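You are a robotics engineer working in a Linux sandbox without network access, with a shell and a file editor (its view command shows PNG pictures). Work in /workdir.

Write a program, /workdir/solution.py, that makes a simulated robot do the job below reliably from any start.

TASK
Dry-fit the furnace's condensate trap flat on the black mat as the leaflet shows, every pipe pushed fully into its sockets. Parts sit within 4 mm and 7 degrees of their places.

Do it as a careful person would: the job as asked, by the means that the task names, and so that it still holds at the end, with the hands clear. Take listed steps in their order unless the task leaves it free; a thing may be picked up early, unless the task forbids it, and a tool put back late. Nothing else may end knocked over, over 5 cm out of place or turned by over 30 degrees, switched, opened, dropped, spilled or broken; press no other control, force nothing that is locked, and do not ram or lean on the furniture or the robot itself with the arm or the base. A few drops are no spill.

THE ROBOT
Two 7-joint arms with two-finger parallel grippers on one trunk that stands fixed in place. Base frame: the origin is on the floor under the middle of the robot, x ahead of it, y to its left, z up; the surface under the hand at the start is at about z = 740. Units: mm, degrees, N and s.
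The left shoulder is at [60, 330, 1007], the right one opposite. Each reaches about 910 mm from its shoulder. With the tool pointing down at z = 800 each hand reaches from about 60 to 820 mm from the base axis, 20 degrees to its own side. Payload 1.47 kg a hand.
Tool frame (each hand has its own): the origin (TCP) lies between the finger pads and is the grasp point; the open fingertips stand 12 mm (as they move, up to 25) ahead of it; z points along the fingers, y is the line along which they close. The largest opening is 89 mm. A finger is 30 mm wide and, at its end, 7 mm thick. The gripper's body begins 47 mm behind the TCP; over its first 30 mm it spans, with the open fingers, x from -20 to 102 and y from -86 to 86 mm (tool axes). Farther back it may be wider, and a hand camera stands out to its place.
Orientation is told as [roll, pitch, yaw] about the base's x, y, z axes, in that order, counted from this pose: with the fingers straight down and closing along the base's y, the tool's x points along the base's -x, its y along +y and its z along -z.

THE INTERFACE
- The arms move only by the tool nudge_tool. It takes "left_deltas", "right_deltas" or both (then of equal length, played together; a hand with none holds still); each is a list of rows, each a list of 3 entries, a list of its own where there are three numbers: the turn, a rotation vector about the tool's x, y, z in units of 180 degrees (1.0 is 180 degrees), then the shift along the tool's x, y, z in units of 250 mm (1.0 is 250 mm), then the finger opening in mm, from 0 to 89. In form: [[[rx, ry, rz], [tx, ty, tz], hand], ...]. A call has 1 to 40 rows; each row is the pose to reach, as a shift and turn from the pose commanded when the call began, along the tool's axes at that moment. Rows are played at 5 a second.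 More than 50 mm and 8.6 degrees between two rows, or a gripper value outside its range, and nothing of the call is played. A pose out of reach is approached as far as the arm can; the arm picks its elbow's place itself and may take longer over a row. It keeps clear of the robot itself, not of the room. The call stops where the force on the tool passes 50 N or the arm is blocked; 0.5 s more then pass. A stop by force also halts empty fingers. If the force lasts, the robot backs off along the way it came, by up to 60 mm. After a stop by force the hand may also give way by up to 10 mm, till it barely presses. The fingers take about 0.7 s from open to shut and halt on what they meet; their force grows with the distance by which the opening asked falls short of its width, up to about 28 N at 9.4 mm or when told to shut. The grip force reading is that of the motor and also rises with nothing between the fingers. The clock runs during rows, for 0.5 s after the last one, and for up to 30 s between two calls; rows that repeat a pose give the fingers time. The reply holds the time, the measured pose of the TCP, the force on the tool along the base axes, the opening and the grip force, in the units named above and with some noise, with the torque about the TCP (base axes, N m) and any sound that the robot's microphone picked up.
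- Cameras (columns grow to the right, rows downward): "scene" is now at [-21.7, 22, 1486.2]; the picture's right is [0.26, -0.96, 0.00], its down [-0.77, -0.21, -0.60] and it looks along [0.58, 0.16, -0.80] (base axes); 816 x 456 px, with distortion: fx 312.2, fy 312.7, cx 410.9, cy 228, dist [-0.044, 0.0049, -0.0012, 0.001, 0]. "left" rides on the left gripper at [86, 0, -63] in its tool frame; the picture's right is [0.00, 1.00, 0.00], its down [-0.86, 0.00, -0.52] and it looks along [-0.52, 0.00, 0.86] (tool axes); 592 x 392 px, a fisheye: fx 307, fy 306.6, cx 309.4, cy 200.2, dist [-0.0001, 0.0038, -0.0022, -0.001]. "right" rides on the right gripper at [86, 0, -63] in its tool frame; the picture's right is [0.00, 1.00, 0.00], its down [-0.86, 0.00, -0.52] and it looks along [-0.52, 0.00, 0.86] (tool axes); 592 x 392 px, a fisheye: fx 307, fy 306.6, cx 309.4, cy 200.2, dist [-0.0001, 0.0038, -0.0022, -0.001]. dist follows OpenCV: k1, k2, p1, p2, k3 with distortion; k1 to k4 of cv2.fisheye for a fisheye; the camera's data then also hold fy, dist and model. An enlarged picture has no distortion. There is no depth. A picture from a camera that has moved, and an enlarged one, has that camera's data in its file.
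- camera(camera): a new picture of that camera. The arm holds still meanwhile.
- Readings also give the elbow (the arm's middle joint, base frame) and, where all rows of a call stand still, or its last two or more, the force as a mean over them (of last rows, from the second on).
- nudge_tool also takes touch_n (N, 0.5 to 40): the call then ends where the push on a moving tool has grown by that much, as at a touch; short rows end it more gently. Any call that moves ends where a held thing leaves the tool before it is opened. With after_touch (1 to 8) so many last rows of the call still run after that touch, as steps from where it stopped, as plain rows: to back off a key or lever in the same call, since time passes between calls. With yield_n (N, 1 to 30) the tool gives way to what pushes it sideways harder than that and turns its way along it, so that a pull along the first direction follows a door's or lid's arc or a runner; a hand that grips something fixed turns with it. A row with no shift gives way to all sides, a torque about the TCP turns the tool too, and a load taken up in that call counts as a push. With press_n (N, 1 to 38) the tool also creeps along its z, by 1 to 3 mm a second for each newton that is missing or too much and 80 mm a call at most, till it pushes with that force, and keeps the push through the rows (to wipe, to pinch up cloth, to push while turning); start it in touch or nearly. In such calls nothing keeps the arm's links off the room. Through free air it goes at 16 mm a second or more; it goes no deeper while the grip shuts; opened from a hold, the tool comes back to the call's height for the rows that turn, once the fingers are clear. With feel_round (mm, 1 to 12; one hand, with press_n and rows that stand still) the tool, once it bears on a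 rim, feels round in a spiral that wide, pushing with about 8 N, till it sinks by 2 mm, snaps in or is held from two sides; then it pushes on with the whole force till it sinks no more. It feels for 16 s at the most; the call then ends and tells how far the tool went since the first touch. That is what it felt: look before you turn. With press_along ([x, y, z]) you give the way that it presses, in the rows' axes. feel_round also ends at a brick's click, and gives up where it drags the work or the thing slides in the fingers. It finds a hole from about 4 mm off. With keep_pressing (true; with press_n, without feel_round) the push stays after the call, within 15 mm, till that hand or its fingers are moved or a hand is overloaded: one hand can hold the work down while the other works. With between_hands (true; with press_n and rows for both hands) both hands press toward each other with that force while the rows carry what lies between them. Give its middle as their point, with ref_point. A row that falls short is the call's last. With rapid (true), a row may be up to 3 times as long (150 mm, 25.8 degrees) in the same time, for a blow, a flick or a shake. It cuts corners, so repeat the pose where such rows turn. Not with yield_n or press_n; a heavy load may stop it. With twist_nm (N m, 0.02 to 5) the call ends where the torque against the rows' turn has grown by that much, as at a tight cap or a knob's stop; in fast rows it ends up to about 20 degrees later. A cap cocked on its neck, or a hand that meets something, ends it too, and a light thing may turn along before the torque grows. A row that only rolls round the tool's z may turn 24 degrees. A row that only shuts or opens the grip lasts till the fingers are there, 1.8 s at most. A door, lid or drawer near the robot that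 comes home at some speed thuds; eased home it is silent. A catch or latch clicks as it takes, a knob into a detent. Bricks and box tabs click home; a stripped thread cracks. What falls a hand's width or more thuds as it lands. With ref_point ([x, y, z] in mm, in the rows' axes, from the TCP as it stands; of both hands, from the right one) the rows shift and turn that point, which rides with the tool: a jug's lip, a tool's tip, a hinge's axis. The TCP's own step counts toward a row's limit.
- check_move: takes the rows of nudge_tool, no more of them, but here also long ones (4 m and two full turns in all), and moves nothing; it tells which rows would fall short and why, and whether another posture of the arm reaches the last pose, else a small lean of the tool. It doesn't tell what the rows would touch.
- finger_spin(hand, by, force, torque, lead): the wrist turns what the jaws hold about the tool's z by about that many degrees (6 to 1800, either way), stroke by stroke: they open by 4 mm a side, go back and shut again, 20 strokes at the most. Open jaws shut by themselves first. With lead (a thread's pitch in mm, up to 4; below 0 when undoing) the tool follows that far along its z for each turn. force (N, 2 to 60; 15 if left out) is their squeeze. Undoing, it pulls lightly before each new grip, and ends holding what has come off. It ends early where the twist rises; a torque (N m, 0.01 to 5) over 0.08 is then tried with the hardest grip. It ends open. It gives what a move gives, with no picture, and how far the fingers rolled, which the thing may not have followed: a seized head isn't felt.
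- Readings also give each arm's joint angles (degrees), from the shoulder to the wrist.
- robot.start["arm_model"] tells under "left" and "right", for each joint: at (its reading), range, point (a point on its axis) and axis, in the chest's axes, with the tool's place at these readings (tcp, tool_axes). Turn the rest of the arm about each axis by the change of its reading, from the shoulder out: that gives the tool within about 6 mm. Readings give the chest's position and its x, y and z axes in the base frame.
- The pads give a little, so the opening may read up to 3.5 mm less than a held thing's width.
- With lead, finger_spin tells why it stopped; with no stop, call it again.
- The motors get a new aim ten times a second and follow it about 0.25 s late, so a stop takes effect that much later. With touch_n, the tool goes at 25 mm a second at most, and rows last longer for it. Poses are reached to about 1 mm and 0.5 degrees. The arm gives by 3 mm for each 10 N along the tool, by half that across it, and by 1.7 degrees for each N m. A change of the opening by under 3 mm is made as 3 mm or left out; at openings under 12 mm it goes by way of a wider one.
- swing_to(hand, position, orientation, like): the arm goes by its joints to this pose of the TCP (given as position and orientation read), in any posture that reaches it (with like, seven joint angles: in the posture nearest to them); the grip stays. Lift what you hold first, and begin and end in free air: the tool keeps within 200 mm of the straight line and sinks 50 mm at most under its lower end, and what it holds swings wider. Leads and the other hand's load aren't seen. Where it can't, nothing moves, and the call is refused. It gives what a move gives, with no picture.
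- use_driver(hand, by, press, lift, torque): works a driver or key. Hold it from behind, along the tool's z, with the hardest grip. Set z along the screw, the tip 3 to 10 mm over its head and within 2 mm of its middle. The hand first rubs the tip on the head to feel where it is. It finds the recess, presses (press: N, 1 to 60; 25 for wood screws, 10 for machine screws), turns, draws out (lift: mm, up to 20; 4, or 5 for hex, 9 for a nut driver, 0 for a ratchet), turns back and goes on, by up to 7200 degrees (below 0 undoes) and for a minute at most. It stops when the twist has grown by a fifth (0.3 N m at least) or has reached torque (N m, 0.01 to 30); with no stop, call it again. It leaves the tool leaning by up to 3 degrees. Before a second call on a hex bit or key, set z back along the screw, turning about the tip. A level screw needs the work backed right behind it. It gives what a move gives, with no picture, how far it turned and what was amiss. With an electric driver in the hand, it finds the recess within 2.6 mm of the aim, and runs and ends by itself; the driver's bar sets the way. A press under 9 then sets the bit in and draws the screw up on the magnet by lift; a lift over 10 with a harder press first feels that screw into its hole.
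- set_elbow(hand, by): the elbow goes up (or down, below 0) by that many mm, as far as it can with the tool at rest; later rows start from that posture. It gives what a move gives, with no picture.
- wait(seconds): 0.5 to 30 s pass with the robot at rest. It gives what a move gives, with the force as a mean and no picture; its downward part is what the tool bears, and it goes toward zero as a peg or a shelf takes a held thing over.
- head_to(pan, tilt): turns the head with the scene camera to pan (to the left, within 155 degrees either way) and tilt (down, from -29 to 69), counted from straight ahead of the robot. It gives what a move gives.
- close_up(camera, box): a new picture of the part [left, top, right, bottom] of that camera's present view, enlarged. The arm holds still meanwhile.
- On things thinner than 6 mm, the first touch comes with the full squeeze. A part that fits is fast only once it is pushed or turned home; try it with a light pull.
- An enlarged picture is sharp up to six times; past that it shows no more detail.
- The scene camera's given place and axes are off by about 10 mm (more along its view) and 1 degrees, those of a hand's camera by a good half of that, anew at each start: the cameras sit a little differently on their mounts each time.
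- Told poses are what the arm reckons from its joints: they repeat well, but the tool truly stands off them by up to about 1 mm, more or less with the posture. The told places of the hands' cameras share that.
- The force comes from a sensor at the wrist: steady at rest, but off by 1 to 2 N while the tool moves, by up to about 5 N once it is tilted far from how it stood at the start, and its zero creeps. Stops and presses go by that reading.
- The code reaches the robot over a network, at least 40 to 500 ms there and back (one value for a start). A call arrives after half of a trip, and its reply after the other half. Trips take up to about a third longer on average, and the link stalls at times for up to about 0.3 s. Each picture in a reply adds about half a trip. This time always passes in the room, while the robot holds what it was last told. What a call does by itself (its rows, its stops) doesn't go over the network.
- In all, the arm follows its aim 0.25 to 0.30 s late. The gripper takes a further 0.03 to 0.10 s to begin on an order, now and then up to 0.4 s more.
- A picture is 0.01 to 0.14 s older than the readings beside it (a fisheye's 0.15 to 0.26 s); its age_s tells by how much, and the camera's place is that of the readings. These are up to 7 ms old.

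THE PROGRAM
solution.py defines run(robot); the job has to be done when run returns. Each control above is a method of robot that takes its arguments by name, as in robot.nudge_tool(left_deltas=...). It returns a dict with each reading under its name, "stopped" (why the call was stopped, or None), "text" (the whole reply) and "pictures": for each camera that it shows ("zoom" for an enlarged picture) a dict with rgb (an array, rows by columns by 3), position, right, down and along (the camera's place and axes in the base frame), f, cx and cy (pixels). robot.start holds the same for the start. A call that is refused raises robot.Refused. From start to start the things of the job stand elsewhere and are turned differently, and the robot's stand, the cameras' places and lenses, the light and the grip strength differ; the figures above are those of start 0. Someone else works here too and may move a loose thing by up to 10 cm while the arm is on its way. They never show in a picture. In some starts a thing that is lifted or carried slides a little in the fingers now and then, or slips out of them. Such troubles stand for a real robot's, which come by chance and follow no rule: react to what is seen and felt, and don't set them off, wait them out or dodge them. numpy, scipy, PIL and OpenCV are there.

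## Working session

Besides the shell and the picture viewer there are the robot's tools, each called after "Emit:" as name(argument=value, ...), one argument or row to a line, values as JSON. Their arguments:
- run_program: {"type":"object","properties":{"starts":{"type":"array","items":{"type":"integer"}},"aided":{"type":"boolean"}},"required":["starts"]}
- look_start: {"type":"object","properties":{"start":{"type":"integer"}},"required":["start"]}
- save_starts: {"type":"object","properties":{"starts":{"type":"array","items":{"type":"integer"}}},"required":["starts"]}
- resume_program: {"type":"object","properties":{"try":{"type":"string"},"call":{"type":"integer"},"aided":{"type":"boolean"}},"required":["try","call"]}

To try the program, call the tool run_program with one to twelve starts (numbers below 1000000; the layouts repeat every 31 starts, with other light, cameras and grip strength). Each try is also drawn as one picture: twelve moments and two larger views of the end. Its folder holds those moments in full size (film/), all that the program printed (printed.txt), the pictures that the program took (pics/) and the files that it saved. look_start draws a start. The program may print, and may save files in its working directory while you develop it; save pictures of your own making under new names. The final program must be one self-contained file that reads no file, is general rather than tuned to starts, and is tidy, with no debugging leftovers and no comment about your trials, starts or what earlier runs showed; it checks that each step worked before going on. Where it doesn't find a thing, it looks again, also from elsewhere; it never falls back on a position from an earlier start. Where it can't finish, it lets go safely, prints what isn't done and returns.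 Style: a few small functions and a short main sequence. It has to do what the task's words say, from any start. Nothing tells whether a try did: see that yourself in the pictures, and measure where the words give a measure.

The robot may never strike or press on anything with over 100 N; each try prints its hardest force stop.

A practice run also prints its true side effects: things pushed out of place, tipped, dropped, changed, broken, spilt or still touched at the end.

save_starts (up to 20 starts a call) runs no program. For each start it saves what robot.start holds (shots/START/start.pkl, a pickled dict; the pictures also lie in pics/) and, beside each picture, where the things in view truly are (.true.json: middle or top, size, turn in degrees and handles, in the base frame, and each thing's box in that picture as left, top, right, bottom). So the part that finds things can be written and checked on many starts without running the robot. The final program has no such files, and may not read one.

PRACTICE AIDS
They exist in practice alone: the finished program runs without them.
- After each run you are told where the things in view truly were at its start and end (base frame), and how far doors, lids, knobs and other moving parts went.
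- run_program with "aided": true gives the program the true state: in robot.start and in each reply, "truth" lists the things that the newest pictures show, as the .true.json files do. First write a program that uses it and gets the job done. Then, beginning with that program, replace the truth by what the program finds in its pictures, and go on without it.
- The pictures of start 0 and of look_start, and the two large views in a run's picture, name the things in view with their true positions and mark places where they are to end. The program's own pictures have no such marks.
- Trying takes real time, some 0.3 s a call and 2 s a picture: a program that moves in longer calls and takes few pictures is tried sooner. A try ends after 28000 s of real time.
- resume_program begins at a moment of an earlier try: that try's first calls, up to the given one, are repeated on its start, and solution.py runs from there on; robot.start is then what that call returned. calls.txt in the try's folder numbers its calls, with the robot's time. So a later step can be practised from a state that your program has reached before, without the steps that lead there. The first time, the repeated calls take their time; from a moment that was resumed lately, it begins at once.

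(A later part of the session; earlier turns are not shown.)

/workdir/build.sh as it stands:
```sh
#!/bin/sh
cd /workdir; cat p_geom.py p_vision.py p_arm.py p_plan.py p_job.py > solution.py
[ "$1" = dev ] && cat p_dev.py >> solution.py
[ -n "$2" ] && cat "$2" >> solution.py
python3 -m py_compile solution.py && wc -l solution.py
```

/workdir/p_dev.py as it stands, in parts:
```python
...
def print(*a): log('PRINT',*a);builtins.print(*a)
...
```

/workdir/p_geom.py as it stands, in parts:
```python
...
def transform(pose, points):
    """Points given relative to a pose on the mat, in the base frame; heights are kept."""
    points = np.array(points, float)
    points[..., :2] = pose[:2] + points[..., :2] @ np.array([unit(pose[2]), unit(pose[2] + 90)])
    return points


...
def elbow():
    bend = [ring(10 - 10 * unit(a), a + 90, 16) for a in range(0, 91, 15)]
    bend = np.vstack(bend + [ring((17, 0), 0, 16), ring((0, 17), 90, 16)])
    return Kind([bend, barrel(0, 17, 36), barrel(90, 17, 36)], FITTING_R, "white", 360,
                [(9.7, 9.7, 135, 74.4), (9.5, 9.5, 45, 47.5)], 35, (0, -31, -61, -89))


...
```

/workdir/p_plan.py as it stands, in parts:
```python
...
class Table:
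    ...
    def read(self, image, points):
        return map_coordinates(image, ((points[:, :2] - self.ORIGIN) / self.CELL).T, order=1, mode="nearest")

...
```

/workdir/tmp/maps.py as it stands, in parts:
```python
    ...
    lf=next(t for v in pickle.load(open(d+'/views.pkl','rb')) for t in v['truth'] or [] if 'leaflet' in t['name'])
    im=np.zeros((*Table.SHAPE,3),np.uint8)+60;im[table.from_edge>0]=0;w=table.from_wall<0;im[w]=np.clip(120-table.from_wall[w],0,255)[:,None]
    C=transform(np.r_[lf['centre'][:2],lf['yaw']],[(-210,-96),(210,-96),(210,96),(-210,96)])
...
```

Emit:
run_program(
  starts=[1,4,10,11,14,15],
  aided=true,
)

```text
start 1: the program ran to its end; ended at 1283 s after 677 calls; force stops 0; side effects: none; picture: runs/030_start1/film.png
truly, at the start (base frame, mm): grey trap tee middle [493.0, -104.0, 757.0], turned 136.0 degrees; long drain pipe middle [452.0, 472.0, 753.0], turned -73.0 degrees; trap elbow middle [455.0, 15.0, 757.0], turned 121.0 degrees; short drain pipe middle [524.0, 268.0, 753.0], turned -96.0 degrees; trap elbow middle [398.0, -343.0, 757.0], turned -157.0 degrees; medium drain pipe middle [480.0, 398.0, 753.0], turned -75.0 degrees; white trap tee middle [577.0, -451.0, 757.0], turned -130.0 degrees; medium drain pipe middle [430.0, 273.0, 753.0], turned -95.0 degrees; short drain pipe middle [619.0, 355.0, 753.0], turned -101.0 degrees; hose barb middle [518.0, -301.0, 757.0], turned -85.0 degrees; short drain pipe middle [714.0, 435.0, 753.0], turned -56.0 degrees; cleanout cap middle [588.0, -232.0, 757.0], turned -70.0 degrees; short drain pipe middle [704.0, 235.0, 753.0], turned 12.0 degrees; threaded adapter middle [590.0, -321.0, 757.0], turned -60.0 degrees; leaflet middle [773.0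, -31.0, 873.0], turned -89.0 degrees
truly, at the end (base frame, mm): grey trap tee middle [493.0, -104.0, 757.0], turned 136.0 degrees; long drain pipe middle [452.0, 472.0, 753.0], turned -73.0 degrees; trap elbow middle [456.0, -211.0, 757.0], turned 35.0 degrees; short drain pipe middle [524.0, 268.0, 753.0], turned -96.0 degrees; trap elbow middle [491.0, -6.0, 757.0], turned 66.0 degrees; medium drain pipe middle [480.0, 398.0, 753.0], turned -75.0 degrees; white trap tee middle [577.0, -451.0, 757.0], turned -130.0 degrees; medium drain pipe middle [430.0, 273.0, 753.0], turned -95.0 degrees; short drain pipe middle [619.0, 355.0, 753.0], turned -101.0 degrees; hose barb middle [518.0, -301.0, 757.0], turned -85.0 degrees; short drain pipe middle [714.0, 435.0, 753.0], turned -56.0 degrees; cleanout cap middle [588.0, -232.0, 757.0], turned -70.0 degrees; short drain pipe middle [704.0, 235.0, 753.0], turned 12.0 degrees; threaded adapter middle [590.0, -321.0, 757.0], turned -60.0 degrees

start 4: the program ran to its end; ended at 1020 s after 520 calls; force stops 0; side effects: none; picture: runs/030_start4/film.png
truly, at the start (base frame, mm): grey trap tee middle [737.0, -203.0, 757.0], turned 149.0 degrees; long drain pipe middle [412.0, 459.0, 753.0], turned -93.0 degrees; trap elbow middle [694.0, -33.0, 757.0], turned -100.0 degrees; short drain pipe middle [574.0, 338.0, 753.0], turned -97.0 degrees; trap elbow middle [525.0, -138.0, 757.0], turned 97.0 degrees; medium drain pipe middle [492.0, 402.0, 753.0], turned -103.0 degrees; white trap tee middle [593.0, 101.0, 757.0], turned 74.0 degrees; medium drain pipe middle [571.0, 263.0, 753.0], turned -63.0 degrees; short drain pipe middle [610.0, 394.0, 753.0], turned -108.0 degrees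; hose barb middle [442.0, -297.0, 757.0], turned -108.0 degrees; short drain pipe middle [708.0, 481.0, 753.0], turned -108.0 degrees; cleanout cap middle [612.0, -159.0, 757.0], turned -89.0 degrees; short drain pipe middle [662.0, 311.0, 753.0], turned 12.0 degrees; threaded adapter middle [522.0, -209.0, 757.0], turned -118.0 degrees
truly, at the end (base frame, mm): grey trap tee middle [737.0, -203.0, 757.0], turned 149.0 degrees; long drain pipe middle [412.0, 459.0, 753.0], turned -93.0 degrees; trap elbow middle [552.0, 254.0, 757.0], turned 116.0 degrees; short drain pipe middle [574.0, 340.0, 753.0], turned -95.0 degrees; trap elbow middle [505.0, -27.0, 757.0], turned 145.0 degrees; medium drain pipe middle [492.0, 402.0, 753.0], turned -103.0 degrees; white trap tee middle [593.0, 101.0, 757.0], turned 74.0 degrees; medium drain pipe middle [556.0, 298.0, 753.0], turned 110.0 degrees; short drain pipe middle [610.0, 394.0, 753.0], turned -108.0 degrees; hose barb middle [442.0, -297.0, 757.0], turned -108.0 degrees; short drain pipe middle [708.0, 481.0, 753.0], turned -108.0 degrees; cleanout cap middle [612.0, -159.0, 757.0], turned -89.0 degrees; short drain pipe middle [662.0, 311.0, 753.0], turned 12.0 degrees; threaded adapter middle [522.0, -209.0, 757.0], turned -118.0 degrees

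start 10: the program ran to its end; ended at 1655 s after 769 calls; force stops 0; side effects: none; picture: runs/030_start10/film.png
truly, at the start (base frame, mm): grey trap tee middle [391.0, -100.0, 757.0], turned -76.0 degrees; long drain pipe middle [504.0, 359.0, 753.0], turned -77.0 degrees; trap elbow middle [583.0, -227.0, 757.0], turned -15.0 degrees; short drain pipe middle [606.0, 67.0, 753.0], turned -88.0 degrees; trap elbow middle [446.0, -244.0, 757.0], turned -146.0 degrees; medium drain pipe middle [404.0, 236.0, 753.0], turned -89.0 degrees; white trap tee middle [495.0, -65.0, 757.0], turned 77.0 degrees; medium drain pipe middle [435.0, 91.0, 753.0], turned -92.0 degrees; short drain pipe middle [607.0, 259.0, 753.0], turned -55.0 degrees; hose barb middle [454.0, -393.0, 757.0], turned -89.0 degrees; short drain pipe middle [508.0, 203.0, 753.0], turned -118.0 degrees; cleanout cap middle [639.0, -296.0, 757.0], turned -68.0 degrees; short drain pipe middle [643.0, 178.0, 753.0], turned 2.0 degrees; threaded adapter middle [740.0, -388.0, 757.0], turned -112.0 degrees
truly, at the end (base frame, mm): grey trap tee middle [391.0, -100.0, 757.0], turned -76.0 degrees; long drain pipe middle [504.0, 359.0, 753.0], turned -77.0 degrees; trap elbow middle [522.0, 11.0, 757.0], turned -153.0 degrees; short drain pipe middle [606.0, 67.0, 753.0], turned -88.0 degrees; trap elbow middle [493.0, -164.0, 757.0], turned -63.0 degrees; medium drain pipe middle [404.0, 236.0, 753.0], turned -89.0 degrees; white trap tee middle [495.0, -65.0, 757.0], turned 77.0 degrees; medium drain pipe middle [435.0, 91.0, 753.0], turned -92.0 degrees; short drain pipe middle [607.0, 259.0, 753.0], turned -55.0 degrees; hose barb middle [454.0, -393.0, 757.0],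 turned -89.0 degrees; short drain pipe middle [508.0, 203.0, 753.0], turned -118.0 degrees; cleanout cap middle [639.0, -296.0, 757.0], turned -69.0 degrees; short drain pipe middle [643.0, 178.0, 753.0], turned 2.0 degrees; threaded adapter middle [740.0, -388.0, 757.0], turned -112.0 degrees

start 11: the program ran to its end; ended at 1126 s after 623 calls; force stops 0; side effects: none; picture: runs/030_start11/film.png
truly, at the start (base frame, mm): grey trap tee middle [683.0, 31.0, 757.0], turned 69.0 degrees; long drain pipe middle [479.0, 364.0, 753.0], turned -88.0 degrees; trap elbow middle [717.0, -139.0, 757.0], turned -153.0 degrees; short drain pipe middle [652.0, 165.0, 753.0], turned -52.0 degrees; trap elbow middle [603.0, -278.0, 757.0], turned 91.0 degrees; medium drain pipe middle [550.0, 311.0, 753.0], turned -88.0 degrees; white trap tee middle [481.0, -62.0, 757.0], turned -138.0 degrees; medium drain pipe middle [555.0, 207.0, 753.0], turned -114.0 degrees; short drain pipe middle [648.0, 273.0, 753.0], turned -81.0 degrees; hose barb middle [496.0, -327.0, 757.0], turned -123.0 degrees; short drain pipe middle [671.0, 398.0, 753.0], turned -110.0 degrees; cleanout cap middle [747.0, -245.0, 757.0], turned -94.0 degrees; short drain pipe middle [774.0, 153.0, 753.0], turned 14.0 degrees; threaded adapter middle [637.0, -404.0, 757.0], turned -112.0 degrees
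truly, at the end (base frame, mm): grey trap tee middle [683.0, 31.0, 757.0], turned 69.0 degrees; long drain pipe middle [479.0, 364.0, 753.0], turned -88.0 degrees; trap elbow middle [523.0, 131.0, 757.0], turned 16.0 degrees; short drain pipe middle [652.0, 165.0, 753.0], turned -52.0 degrees; trap elbow middle [625.0, -262.0, 757.0], turned -11.0 degrees; medium drain pipe middle [550.0, 311.0, 753.0], turned -88.0 degrees; white trap tee middle [481.0, -62.0, 757.0], turned -138.0 degrees; medium drain pipe middle [555.0, 207.0, 753.0], turned -113.0 degrees; short drain pipe middle [648.0, 273.0, 753.0], turned -81.0 degrees; hose barb middle [496.0, -327.0, 757.0], turned -123.0 degrees; short drain pipe middle [671.0, 398.0, 753.0], turned -110.0 degrees; cleanout cap middle [747.0, -245.0, 757.0], turned -94.0 degrees; short drain pipe middle [774.0, 153.0, 753.0], turned 14.0 degrees; threaded adapter middle [637.0, -404.0, 757.0], turned -112.0 degrees

start 14: the program ran to its end; ended at 1597 s after 775 calls; force stops 0; side effects: none; picture: runs/030_start14/film.png
truly, at the start (base frame, mm): grey trap tee middle [587.0, 56.0, 757.0], turned -96.0 degrees; long drain pipe middle [417.0, 380.0, 753.0], turned -93.0 degrees; trap elbow middle [478.0, 83.0, 757.0], turned 140.0 degrees; short drain pipe middle [499.0, 165.0, 753.0], turned -104.0 degrees; trap elbow middle [602.0, -146.0, 757.0], turned 103.0 degrees; medium drain pipe middle [422.0, 298.0, 753.0], turned -91.0 degrees; white trap tee middle [594.0, -28.0, 757.0], turned 114.0 degrees; medium drain pipe middle [360.0, 233.0, 753.0], turned -112.0 degrees; short drain pipe middle [558.0, 273.0, 753.0], turned -79.0 degrees; hose barb middle [449.0, -328.0, 757.0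], turned -54.0 degrees; short drain pipe middle [609.0, 411.0, 753.0], turned -89.0 degrees; cleanout cap middle [526.0, -162.0, 757.0], turned -54.0 degrees; short drain pipe middle [614.0, 173.0, 753.0], turned 7.0 degrees; threaded adapter middle [539.0, -260.0, 757.0], turned -91.0 degrees
truly, at the end (base frame, mm): grey trap tee middle [587.0, 56.0, 757.0], turned -96.0 degrees; long drain pipe middle [417.0, 380.0, 753.0], turned -93.0 degrees; trap elbow middle [447.0, -104.0, 757.0], turned 78.0 degrees; short drain pipe middle [499.0, 165.0, 753.0], turned -104.0 degrees; trap elbow middle [366.0, 36.0, 757.0], turned -151.0 degrees; medium drain pipe middle [422.0, 298.0, 753.0], turned -91.0 degrees; white trap tee middle [594.0, -28.0, 757.0], turned 114.0 degrees; medium drain pipe middle [360.0, 233.0, 753.0], turned -112.0 degrees; short drain pipe middle [558.0, 273.0, 753.0], turned -79.0 degrees; hose barb middle [449.0, -328.0, 757.0], turned -54.0 degrees; short drain pipe middle [609.0, 411.0, 753.0], turned -89.0 degrees; cleanout cap middle [526.0, -162.0, 757.0], turned -54.0 degrees; short drain pipe middle [614.0, 173.0, 753.0], turned 7.0 degrees; threaded adapter middle [539.0, -260.0, 757.0], turned -91.0 degrees

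start 15: the program ran to its end; ended at 1358 s after 693 calls; force stops 0; side effects: none; picture: runs/030_start15/film.png
truly, at the start (base frame, mm): grey trap tee middle [492.0, 213.0, 757.0], turned 115.0 degrees; long drain pipe middle [516.0, 530.0, 753.0], turned -96.0 degrees; trap elbow middle [513.0, -97.0, 757.0], turned -4.0 degrees; short drain pipe middle [631.0, 248.0, 753.0], turned -91.0 degrees; trap elbow middle [459.0, -262.0, 757.0], turned -106.0 degrees; medium drain pipe middle [475.0, 444.0, 753.0], turned -55.0 degrees; white trap tee middle [470.0, 5.0, 757.0], turned 71.0 degrees; medium drain pipe middle [487.0, 319.0, 753.0], turned -93.0 degrees; short drain pipe middle [619.0, 326.0, 753.0], turned -63.0 degrees; hose barb middle [556.0, -333.0, 757.0], turned -98.0 degrees; short drain pipe middle [583.0, 463.0, 753.0], turned -90.0 degrees; cleanout cap middle [636.0, -99.0, 757.0], turned -129.0 degrees; short drain pipe middle [769.0, 344.0, 753.0], turned 17.0 degrees; threaded adapter middle [612.0, -297.0, 757.0], turned -86.0 degrees
truly, at the end (base frame, mm): grey trap tee middle [492.0, 214.0, 757.0], turned 113.0 degrees; long drain pipe middle [516.0, 530.0, 753.0], turned -96.0 degrees; trap elbow middle [531.0, -116.0, 757.0], turned -83.0 degrees; short drain pipe middle [631.0, 248.0, 753.0], turned -91.0 degrees; trap elbow middle [573.0, 7.0, 757.0], turned -110.0 degrees; medium drain pipe middle [475.0, 444.0, 753.0], turned -55.0 degrees; white trap tee middle [470.0, 5.0, 757.0], turned 71.0 degrees; medium drain pipe middle [487.0, 319.0, 753.0], turned -93.0 degrees; short drain pipe middle [619.0, 326.0, 753.0], turned -63.0 degrees; hose barb middle [556.0, -333.0, 757.0], turned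 -98.0 degrees; short drain pipe middle [583.0, 463.0, 753.0], turned -90.0 degrees; cleanout cap middle [636.0, -99.0, 757.0], turned -129.0 degrees; short drain pipe middle [769.0, 344.0, 753.0], turned 17.0 degrees; threaded adapter middle [612.0, -297.0, 757.0], turned -86.0 degrees
```

```bash
cd /workdir; for k in 1 4 10 11 14 15; do echo == $k; grep "GRIP\|DROP\|RESULT\|EXP\|MISSING\|no way\|Error" runs/030_start$k/log.txt | cut -d' ' -f3- | cut -c1-110; done
```

```text
== 1
GRIP X held ((801.0, 0), 74.0) laid (757.0, 0) err [ 0.7 -0.5 -0.5] 0
GRIP Y held ((802.0, 1), 45.2) laid (757.0, 0) err [-0.5 -0.6 -0.3] 0
GRIP X held ((801.0, 1), 74.0) laid (757.0, 0) err [1.  0.5 0.3] 0
GRIP Y held ((803.0, 1), 44.8) laid (757.0, 0) err [-1.  -0.1 -0.3] 0
DROP elbow (757.0, 0) [('elbow', 0, np.float64(0.99))]
GRIP Y held ((800.0, 0), 44.8) laid (757.0, 0) err [-3.1  2.2 -2.3] 0
GRIP X held ((801.0, 0), 74.0) laid (757.0, 0) err [ 0.7  0.9 -0. ] 0
GRIP Y held ((801.0, 1), 44.8) laid (757.0, 0) err [-0.8  0.  -0.1] 0
GRIP X held ((800.0, 1), 74.0) laid (757.0, 0) err [-0.7  0.9  0.5] 0
DROP elbow (757.0, 180) []
GRIP X held ((802.0, 179), 74.0) laid (757.0, 180) err [ 1.4  0.5 -0.3] 0
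GRIP Y held ((801.0, 180), 44.8) laid (757.0, 180) err [-0.3 -1.   0.6] 0
GRIP X held ((802.0, 0), 74.0) laid (757.0, 0) err [ 1.1 -0.  -0. ] 0
GRIP Y held ((801.0, 179), 44.8) laid (757.0, 180) err [-1.   0.  -0.1] 0
DROP elbow (757.0, 180) [('elbow', 0, np.float64(0.99))]
GRIP Y held ((802.0, 179), 45.2) laid (757.0, 180) err [-0.5 -1.1  0.2] 0
GRIP X held ((801.0, 1), 74.0) laid (757.0, 0) err [0.2 1.  0. ] 0
GRIP Y held ((808.0, 180), 44.8) laid (757.0, 180) err [ 0.6 -0.5  0.3] 0
GRIP X held ((801.0, 180), 74.0) laid (757.0, 180) err [ 1.5 -0.1 -0. ] 0
DROP elbow (761.0, 119) [('elbow', -61, np.float64(0.95))]
RESULT elbow (757.0, 180)
GRIP X held ((802.0, 1), 74.0) laid (757.0, 0) err [0.6 1.  1.7] 0
EXP trouble Y the left hand was stopped: stopped in row 3 (left hand): the held thin None
GRIP X held ((801.0, 179), 74.0) laid (757.0, 180) err [-0.8  0.6 -0.4] 0
GRIP Y held ((802.0, 179), 45.2) laid (757.0, 180) err [-1.3 -1.1 -0.1] 0
DROP elbow (757.0, 180) [('elbow', 0, np.float64(1.0))]
GRIP Y held ((802.0, 179), 45.2) laid (757.0, 180) err [-1.6 -0.1  0.2] 0
GRIP X held ((801.0, 180), 74.0) laid (757.0, 180) err [-0.   1.1  0.2] 0
GRIP Y held ((802.0, 178), 45.2) laid (757.0, 180) err [-1.6 -0.4 -0.2] 0
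GRIP X held ((800.0, 173), 74.0) laid (757.0, 180) err [ 1.   1.1 -0.2] 0
DROP elbow (757.0, 180) [('elbow', 0, np.float64(0.99))]
== 4
GRIP X held ((801.0, 1), 73.9) laid (757.0, 0) err [ 0.9  0.3 -0.2] 0
GRIP Y held ((802.0, 0), 45.2) laid (757.0, 0) err [-1.8 -1.7  0.8] 0
GRIP X held ((802.0, 1), 73.9) laid (757.0, 0) err [ 0.9  1.3 -0.1] 0
GRIP Y held ((801.0, 0), 44.9) laid (757.0, 0) err [-0.  -1.   0.1] 0
DROP elbow (757.0, 0) [('elbow', 0, np.float64(0.99))]
GRIP Y held ((802.0, 1), 45.2) laid (757.0, 0) err [-0.7 -2.   0.1] 0
GRIP X held ((799.0, 0), 73.9) laid (757.0, 0) err [-0.8  0.9 -0.1] 0
GRIP Y held ((806.0, 1), 44.6) laid (757.0, 0) err [-2.5  0.8 -0.5] 0
GRIP X held ((802.0, 1), 73.9) laid (757.0, 0) err [0.1 0.2 0. ] 0
EXP trouble Y the right hand did not reach its goal None
GRIP X held ((801.0, 0), 73.9) laid (757.0, 0) err [ 0.1  0.3 -0.3] 0
EXP trouble Y the right hand was stopped: stopped in row 9 (right hand): the held th None
GRIP X held ((801.0, 1), 73.9) laid (757.0, 0) err [-0.2  0.3  0.1] 0
no way 1
DROP elbow (757.0, 180) []
no way 1
GRIP X held ((801.0, 179), 73.9) laid (757.0, 180) err [ 0.9  1.4 -0.1] 0
no way 1
GRIP X held ((801.0, 180), 73.9) laid (757.0, 180) err [-0.7  0.1  0.8] 0
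DROP elbow (761.0, 119) [('elbow', -61, np.float64(0.96))]
RESULT elbow (757.0, 180)
no way 0
no way 1
GRIP X held ((802.0, 179), 73.9) laid (757.0, 180) err [ 0.4  1.8 -0.2] 0
GRIP Y held ((802.0, 176), 45.2) laid (757.0, 180) err [-0.3 -0.3 -0.1] 0
no way 0
no way 1
GRIP X held ((802.0, 180), 73.9) laid (757.0, 180) err [ 0.8 -0.1  0.4] 0
GRIP Y held ((802.0, 178), 45.2) laid (757.0, 180) err [-1.2 -1.5  0.3] 0
no way 0
no way 1
== 10
GRIP X held ((802.0, 0), 74.1) laid (757.0, 0) err [ 0.1 -0.  -0.7] 0
GRIP Y held ((801.0, 2), 45.2) laid (757.0, 0) err [-0.7 -0.8 -0.2] 0
EXP trouble X the right hand was stopped: stopped in row 4 (right hand): the held th None
GRIP Y held ((801.0, 1), 44.9) laid (757.0, 0) err [-0.8 -1.2 -0.1] 0
DROP elbow (761.0, 119) [('elbow', -61, np.float64(0.96))]
RESULT elbow (757.0, 180)
GRIP Y held ((800.0, 1), 44.5) laid (757.0, 0) err [ 7.1 -6.   7. ] 0
GRIP X held ((802.0, 0), 74.1) laid (757.0, 0) err [ 0.5  0.9 -0.4] 0
GRIP Y held ((802.0, 0), 44.9) laid (757.0, 0) err [-1.5 -1.8  0.2] 0
EXP trouble X the right hand was stopped: stopped in row 4 (right hand): the held th None
DROP elbow (761.0, 61) [('elbow', -61, np.float64(0.95))]
RESULT elbow (757.0, 0)
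GRIP X held ((802.0, 1), 74.1) laid (757.0, 0) err [ 0.6 -0.3  0.1] 0
GRIP Y held ((803.0, 1), 44.9) laid (757.0, 0) err [-1.5 -0.9 -0.2] 0
GRIP X held ((801.0, 179), 74.1) laid (757.0, 180) err [-0.5  0.6  0.1] 0
GRIP Y held ((802.0, 1), 44.9) laid (757.0, 0) err [-0.5 -1.3 -0. ] 0
DROP elbow (757.0, 180) []
GRIP Y held ((802.0, 178), 45.2) laid (757.0, 180) err [-1.4 -0.7  0. ] 0
GRIP X held ((801.0, 179), 74.1) laid (757.0, 180) err [ 0.3  1.4 -0.3] 0
GRIP Y held ((801.0, 179), 45.2) laid (757.0, 180) err [-1.2 -1.2  0.7] 0
GRIP X held ((801.0, 180), 74.1) laid (757.0, 180) err [-0.8  0.6  0.1] 0
DROP elbow (757.0, 180) [('elbow', 0, np.float64(1.0))]
GRIP X held ((801.0, 180), 74.1) laid (757.0, 180) err [ 0.4  0.9 -0. ] 0
GRIP Y held ((801.0, 178), 45.2) laid (757.0, 180) err [-0.7 -0.1  0. ] 0
GRIP X held ((802.0, 179), 74.1) laid (757.0, 180) err [0.5 0.5 0.2] 0
EXP trouble Y the right hand was stopped: stopped in row 4 (right hand): the held th None
DROP elbow (757.0, 0) []
MISSING elbow
GRIP Y held ((801.0, 2), 44.9) laid (757.0, 0) err [-1.3 -0.6 -0.2] 0
GRIP X held ((801.0, 1), 74.1) laid (757.0, 0) err [ 0.7 -0.2 -0.3] 0
GRIP Y held ((801.0, 1), 44.9) laid (757.0, 0) err [-1.  -1.3 -0.3] 0
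GRIP X held ((801.0, 1), 74.1) laid (757.0, 0) err [ 1.2  0.9 -0.3] 0
DROP elbow (757.0, 180) []
== 11
GRIP X held ((803.0, 4), 73.2) laid (757.0, 0) err [2.5 0.  7.4] 0
GRIP Y held ((801.0, 0), 44.7) laid (757.0, 0) err [-0.8 -0.6 -0. ] 0
GRIP X held ((802.0, 1), 74.1) laid (757.0, 0) err [ 0.6  0.9 -0.2] 0
GRIP Y held ((802.0, 0), 44.7) laid (757.0, 0) err [ 3.6 -3.9  3.2] 0
DROP elbow (759.0, 31) [('elbow', -31, np.float64(0.91))]
RESULT elbow (757.0, 0)
GRIP Y held ((802.0, 1), 45.3) laid (757.0, 0) err [-0.4  0.  -0.3] 0
GRIP X held ((801.0, 0), 74.1) laid (757.0, 0) err [-0.3 -0.2  0.2] 0
GRIP Y held ((802.0, 0), 44.7) laid (757.0, 0) err [-0.4 -0.1 -0.3] 0
no way 0
DROP elbow (757.0, 180) []
GRIP X held ((802.0, 1), 74.1) laid (757.0, 0) err [ 1.  -0.8 -0.2] 0
GRIP Y held ((799.0, 1), 44.7) laid (757.0, 0) err [-1.7  0.4 -0.6] 0
GRIP X held ((800.0, 173), 74.1) laid (757.0, 180) err [0.8 0.6 0.4] 0
GRIP Y held ((801.0, 0), 44.7) laid (757.0, 0) err [-1.4  0.4 -0.1] 0
DROP elbow (757.0, 180) []
GRIP Y held ((802.0, 180), 44.7) laid (757.0, 180) err [ 0.2 -0.8  0.1] 0
GRIP X held ((802.0, 179), 74.1) laid (757.0, 180) err [ 0.4 -0.4 -0.1] 0
GRIP Y held ((801.0, 180), 45.3) laid (757.0, 180) err [ 0.5 -0.  -0.1] 0
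GRIP X held ((802.0, 179), 74.1) laid (757.0, 180) err [-0.3  0.7 -0.2] 0
DROP elbow (757.0, 180) [('elbow', 0, np.float64(1.0))]
GRIP X held ((801.0, 179), 74.1) laid (757.0, 180) err [ 0.6  1.3 -0. ] 0
GRIP Y held ((802.0, 177), 45.3) laid (757.0, 180) err [-0.5  0.2 -0.2] 0
GRIP X held ((802.0, 179), 74.1) laid (757.0, 180) err [-0.1  0.6  0.1] 0
GRIP Y held ((801.0, 179), 45.3) laid (757.0, 180) err [-1.8 -0.  -0.8] 0
EXP trouble X the right hand met something on its way down None
GRIP Y held ((803.0, 179), 44.7) laid (757.0, 180) err [-0.8 -0.8 -0. ] 0
GRIP X held ((802.0, 176), 73.5) laid (757.0, 180) err [ 1.9 -0.8  4.9] 0
GRIP Y held ((802.0, 178), 45.3) laid (757.0, 180) err [-2.1 -0.2 -0.5] 0
GRIP X held ((801.0, 180), 74.1) laid (757.0, 180) err [ 0.8  0.6 -0.4] 0
DROP elbow (757.0, 180) [('elbow', 0, np.float64(0.99))]
== 14
EXP trouble X the left hand was stopped: stopped in row 3 (left hand): the held thin None
EXP trouble Y the elbow has moved None
GRIP X held ((801.0, 2), 73.9) laid (757.0, 0) err [ 1.3 -0.3  0.1] 0
GRIP Y held ((801.0, 0), 45.2) laid (757.0, 0) err [-1.  -0.9 -0.4] 0
DROP elbow (757.0, 180) []
GRIP Y held ((801.0, 0), 44.8) laid (757.0, 0) err [-0.2 -0.6  0. ] 0
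GRIP X held ((802.0, 1), 73.9) laid (757.0, 0) err [ 1.4 -1.3  0.1] 0
GRIP Y held ((801.0, 1), 44.8) laid (757.0, 0) err [-2.4 -0.  -1. ] 0
GRIP X held ((802.0, 179), 73.9) laid (757.0, 180) err [ 0.3 -0.   0.5] 0
DROP elbow (761.0, 61) [('elbow', -61, np.float64(0.95))]
RESULT elbow (757.0, 0)
GRIP X held ((801.0, 1), 73.9) laid (757.0, 0) err [ 1.4  0.3 -0.4] 0
GRIP Y held ((801.0, 2), 45.2) laid (757.0, 0) err [-0.4 -0.3  0.1] 0
GRIP X held ((801.0, 180), 73.9) laid (757.0, 180) err [ 1.4 -0.4 -0.1] 0
GRIP Y held ((801.0, 1), 44.8) laid (757.0, 0) err [-0.7 -0.1 -0.2] 0
DROP elbow (757.0, 180) [('elbow', 0, np.float64(1.0))]
GRIP Y held ((801.0, 179), 44.8) laid (757.0, 180) err [-1.1 -1.6 -0.3] 0
GRIP X held ((801.0, 179), 73.9) laid (757.0, 180) err [ 1.  -0.4  0.2] 0
GRIP Y held ((800.0, 179), 44.8) laid (757.0, 180) err [-0.2 -2.1 -0.3] 0
EXP trouble X the left hand was stopped: stopped in row 1 (left hand): the held thin None
DROP elbow (757.0, 180) [('elbow', 0, np.float64(1.0))]
GRIP X held ((801.0, 179), 73.9) laid (757.0, 180) err [ 0.2  0.3 -0.4] 0
GRIP Y held ((801.0, 180), 44.8) laid (757.0, 180) err [-0.  -0.1  0.5] 0
GRIP X held ((801.0, 179), 73.9) laid (757.0, 180) err [0.2 0.7 0.2] 0
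GRIP Y held ((801.0, 179), 44.8) laid (757.0, 180) err [-1.   0.3  0.2] 0
DROP elbow (757.0, 0) []
GRIP Y held ((802.0, 179), 45.2) laid (757.0, 180) err [-0.9 -0.8 -0.7] 0
GRIP X held ((801.0, 179), 73.9) laid (757.0, 180) err [1.4 0.2 0.1] 0
EXP trouble Y the right hand met something on its way down ((793.0, 163), 44.8)
EXP trouble X the left hand was stopped: stopped in row 3 (left hand): the held thin None
DROP elbow (757.0, 180) [('elbow', 0, np.float64(0.99))]
== 15
GRIP X held ((801.0, 0), 74.1) laid (757.0, 0) err [ 1.9 -0.  -0.1] 0
EXP trouble Y the elbow has moved None
GRIP X held ((800.0, 0), 74.1) laid (757.0, 0) err [-0.4  0.6  0.2] 0
GRIP Y held ((802.0, 1), 45.2) laid (757.0, 0) err [-2.1 -0.4 -0.1] 0
DROP elbow (757.0, 0) [('elbow', 0, np.float64(1.0))]
GRIP Y held ((801.0, 1), 44.9) laid (757.0, 0) err [-1.   0.8 -0.1] 0
GRIP X held ((802.0, 1), 74.1) laid (757.0, 0) err [ 1.3  0.4 -0.3] 0
GRIP Y held ((801.0, 1), 45.2) laid (757.0, 0) err [-1.6 -0.6  0.6] 0
GRIP X held ((802.0, 4), 73.4) laid (757.0, 0) err [ 2.8 -0.   6.9] 0
DROP elbow (761.0, 44) [('elbow', -31, np.float64(0.76))]
RESULT elbow (757.0, 0)
GRIP X held ((802.0, 2), 73.4) laid (757.0, 0) err [-0.2  0.9 -6.1] 0
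GRIP Y held ((801.0, 0), 45.2) laid (757.0, 0) err [-1.4 -1.  -0.1] 0
GRIP X held ((801.0, 1), 74.1) laid (757.0, 0) err [ 1.   0.7 -0.4] 0
GRIP Y held ((802.0, 1), 44.9) laid (757.0, 0) err [-0.8 -0.3  0.4] 0
DROP elbow (757.0, 180) []
GRIP Y held ((802.0, 179), 44.9) laid (757.0, 180) err [-1.7  0.6 -1. ] 0
GRIP X held ((801.0, 1), 74.1) laid (757.0, 0) err [-0.2 -1.1 -0.4] 0
GRIP Y held ((801.0, 176), 45.2) laid (757.0, 180) err [ 0.2 -1.9 -0. ] 0
GRIP X held ((801.0, 180), 74.1) laid (757.0, 180) err [ 0.2 -0.2 -0.2] 0
DROP elbow (757.0, 180) [('elbow', 0, np.float64(1.0))]
GRIP X held ((801.0, 0), 74.1) laid (757.0, 0) err [ 1.2 -0.  -0.3] 0
GRIP Y held ((802.0, 178), 45.2) laid (757.0, 180) err [-2.5 -0.5 -0.5] 0
GRIP X held ((801.0, 179), 74.1) laid (757.0, 180) err [-0.   0.8 -0.4] 0
GRIP Y held ((801.0, 179), 44.9) laid (757.0, 180) err [-0.9  0.2 -0.2] 0
EXP trouble X the right hand was stopped: stopped in row 4 (right hand): the held th None
GRIP Y held ((802.0, 179), 44.9) laid (757.0, 180) err [ 0.2 -0.7 -0. ] 0
GRIP X held ((800.0, 180), 74.1) laid (757.0, 180) err [-0.1  0.2  0. ] 0
GRIP Y held ((801.0, 180), 44.9) laid (757.0, 180) err [-1.2  1.7 -0.8] 0
GRIP X held ((800.0, 1), 74.1) laid (757.0, 0) err [ 0.7 -0.6  0. ] 0
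DROP elbow (757.0, 180) [('elbow', 0, np.float64(1.0))]
```

```bash
cd /workdir && sed -i 's/(9.5, 9.5, 45, 47.5)/(10.4, 10.4, 45, 45.5)/' p_geom.py && ./build.sh dev
grep "leaflet hit" tmp/mock/2/log.txt | cut -d' ' -f6- | cut -c1-36 | uniq -w 14 | head; grep -B2 -A3 -m1 "leaflet hit" tmp/mock/2/log.txt | cut -c1-150; grep -B12 -m1 "EXP trouble X the right hand met" runs/030_start11/log.txt | tail -4 | cut -c1-150;  grep -B5 -m1 "EXP trouble Y the right hand met" runs/030_start14/log.txt | cut -c1-150; grep "hit" -B30 tmp/mock/2/log.txt | grep "STEP\|joint" | tail -3
```

```text
1547 solution.py
left [592.4 -48.9 768.    0.2  -0. ]
left [604.3 -48.9 812.5   0.1  -0. ]
left [604.4 -48.9 812.5   0.1  -0. ]
left [604.3 -48.9 767.5   0.1  -0. ]
left [602.9 -48.9 769.3   0.2  -0. ]
left [601.4 -48.9 771.1   0.2  -0. ]
left [600.  -48.9 771.1   0.2  -0. ]
left [598.5 -48.9 771.1   0.2  -0. ]
left [597.1 -48.9 771.1   0.2  -0. ]
left [595.7 -48.9 771.1   0.2  -0. ]
[544 t1004]  carry l medium pipe  w 26 [510.  513.2 767.5 114.6   0. ] -> [592.4 -48.9 767.5   0.1   0. ]
[546 t1007]   confirm l medium pipe lean 0 slant 40 d [ 0. -0. -0.] s1.00 m277 p0 err[-0. -0.  0.] z757 tilt0
[553 t1020] MOCK leaflet hit left [592.4 -48.9 768.    0.2  -0. ]
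[554 t1022] MOCK leaflet hit left [592.4 -48.9 768.    0.2  -0. ]
[554 t1022] MOCK leaflet hit left [592.4 -48.9 768.    0.2  -0. ]
[555 t1023] MOCK leaflet hit left [592.4 -48.9 790.2   0.2  -0. ]
[494 t863] GRIP Y held ((801.0, 179), 45.3) laid (757.0, 180) err [-1.8 -0.  -0.8] 0
[496 t871]  examine r elbow [ 588.4 -100.9  265.3]  s0.98 err[  1.9  18.9 -89.7] z757.0 tilt180
[498 t876]   reply: stopped in row 2 (right hand): the force on the tool changed by as much as was asked; the commanded pose now lies on the row's lin
[498 t876] EXP trouble X the right hand met something on its way down None
[666 t1318]  examine r elbow [ 400.6 -221.2  285.7]  s0.99 err[ -5.7  17.8 -90.3] z757.0 tilt180
[666 t1318]  carry r elbow  w 48 [ 412.3 -227.8  765.4  420.7    0. ] -> [443.   76.6 765.4 435.3   0. ]
[668 t1321]   confirm r elbow lean 0 slant 35 d [ 0.3  0.  -0. ] s0.98 m244 p0 err[ -5.7  17.8 -90.3] z757.0 tilt180
[676 t1337]   reply: stopped in row 1 (right hand): the force on the tool changed by as much as was asked; the commanded pose now lies on the row's li
[676 t1337] TROUBLE in carry the right hand met something on its way down
[676 t1337] EXP trouble Y the right hand met something on its way down ((793.0, 163), 44.8)
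[755 t1403]  joint r (0, 0, 0, 0)
[755 t1403] STEP 10 short pipe
[755 t1403]  joint r (0, 0, 0, 0)
```

```bash
cd /workdir && python3 - <<'E'
s=open('tmp/maps.py').read()
s=s.replace("    im=np.zeros(","""    out=[]
    for h in(70,120,200):
        v=np.arange(-210,211,5.);P=transform(np.r_[lf['centre'][:2],lf['yaw']],np.c_[v,np.full(len(v),-96+0.5*h)]);m=table.read(table.from_wall,P)+0.4*h
        out.append('h%d mid %.0f ends %.0f %.0f'%(h,np.median(m),m[:12].max(),m[-12:].max()))
    builtins.print(k,*out)
    im=np.zeros(""")
open('tmp/maps3.py','w').write(s)
E
OMP_NUM_THREADS=1 python3 tmp/maps3.py
```

```text
0 h70 mid -8 ends -7 4 h120 mid -14 ends -12 -1 h200 mid -22 ends -21 -8
1 h70 mid -8 ends -8 -7 h120 mid -13 ends -13 -12 h200 mid -21 ends -21 -20
2 h70 mid -14 ends -14 14 h120 mid -20 ends -20 10 h200 mid -29 ends -30 24
3 h70 mid -7 ends 1 -7 h120 mid -12 ends -4 -12 h200 mid -20 ends -12 -21
4 h70 mid -9 ends 9 -7 h120 mid -15 ends 4 -12 h200 mid -23 ends 7 -22
5 h70 mid -4 ends -2 -7 h120 mid -10 ends -7 -12 h200 mid -18 ends -15 -20
6 h70 mid -10 ends -9 7 h120 mid -16 ends -15 3 h200 mid -25 ends -24 -4
7 h70 mid -11 ends 12 -12 h120 mid -17 ends 8 -18 h200 mid -26 ends 13 -27
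8 h70 mid -13 ends 9 -15 h120 mid -19 ends 5 -20 h200 mid -28 ends 4 -29
9 h70 mid -11 ends 10 -10 h120 mid -16 ends 5 -16 h200 mid -25 ends 1 -24
10 h70 mid -13 ends -12 12 h120 mid -19 ends -18 8 h200 mid -28 ends -28 13
11 h70 mid -14 ends 14 -15 h120 mid -20 ends 10 -21 h200 mid -30 ends 22 -30
12 h70 mid -11 ends 15 -10 h120 mid -17 ends 10 -16 h200 mid -26 ends 18 -26
13 h70 mid -8 ends -7 3 h120 mid -13 ends -12 -2 h200 mid -21 ends -20 -10
14 h70 mid -8 ends -7 -0 h120 mid -13 ends -12 -5 h200 mid -21 ends -20 -13
15 h70 mid -13 ends 11 -12 h120 mid -19 ends 7 -18 h200 mid -28 ends 13 -28
```

```bash
cd /workdir && ls && wc -l p_*.py && cat build.sh
```

```text
__pycache__
build.sh
exp.py
lib0.py
old
p_arm.py
p_dev.py
p_geom.py
p_job.py
p_plan.py
p_vision.py
pics
runs
shots
solution.py
start0
tmp
  142 p_arm.py
  108 p_dev.py
  156 p_geom.py
  617 p_job.py
  260 p_plan.py
  264 p_vision.py
 1547 total
#!/bin/sh
cd /workdir; cat p_geom.py p_vision.py p_arm.py p_plan.py p_job.py > solution.py
[ "$1" = dev ] && cat p_dev.py >> solution.py
[ -n "$2" ] && cat "$2" >> solution.py
python3 -m py_compile solution.py && wc -l solution.py
```

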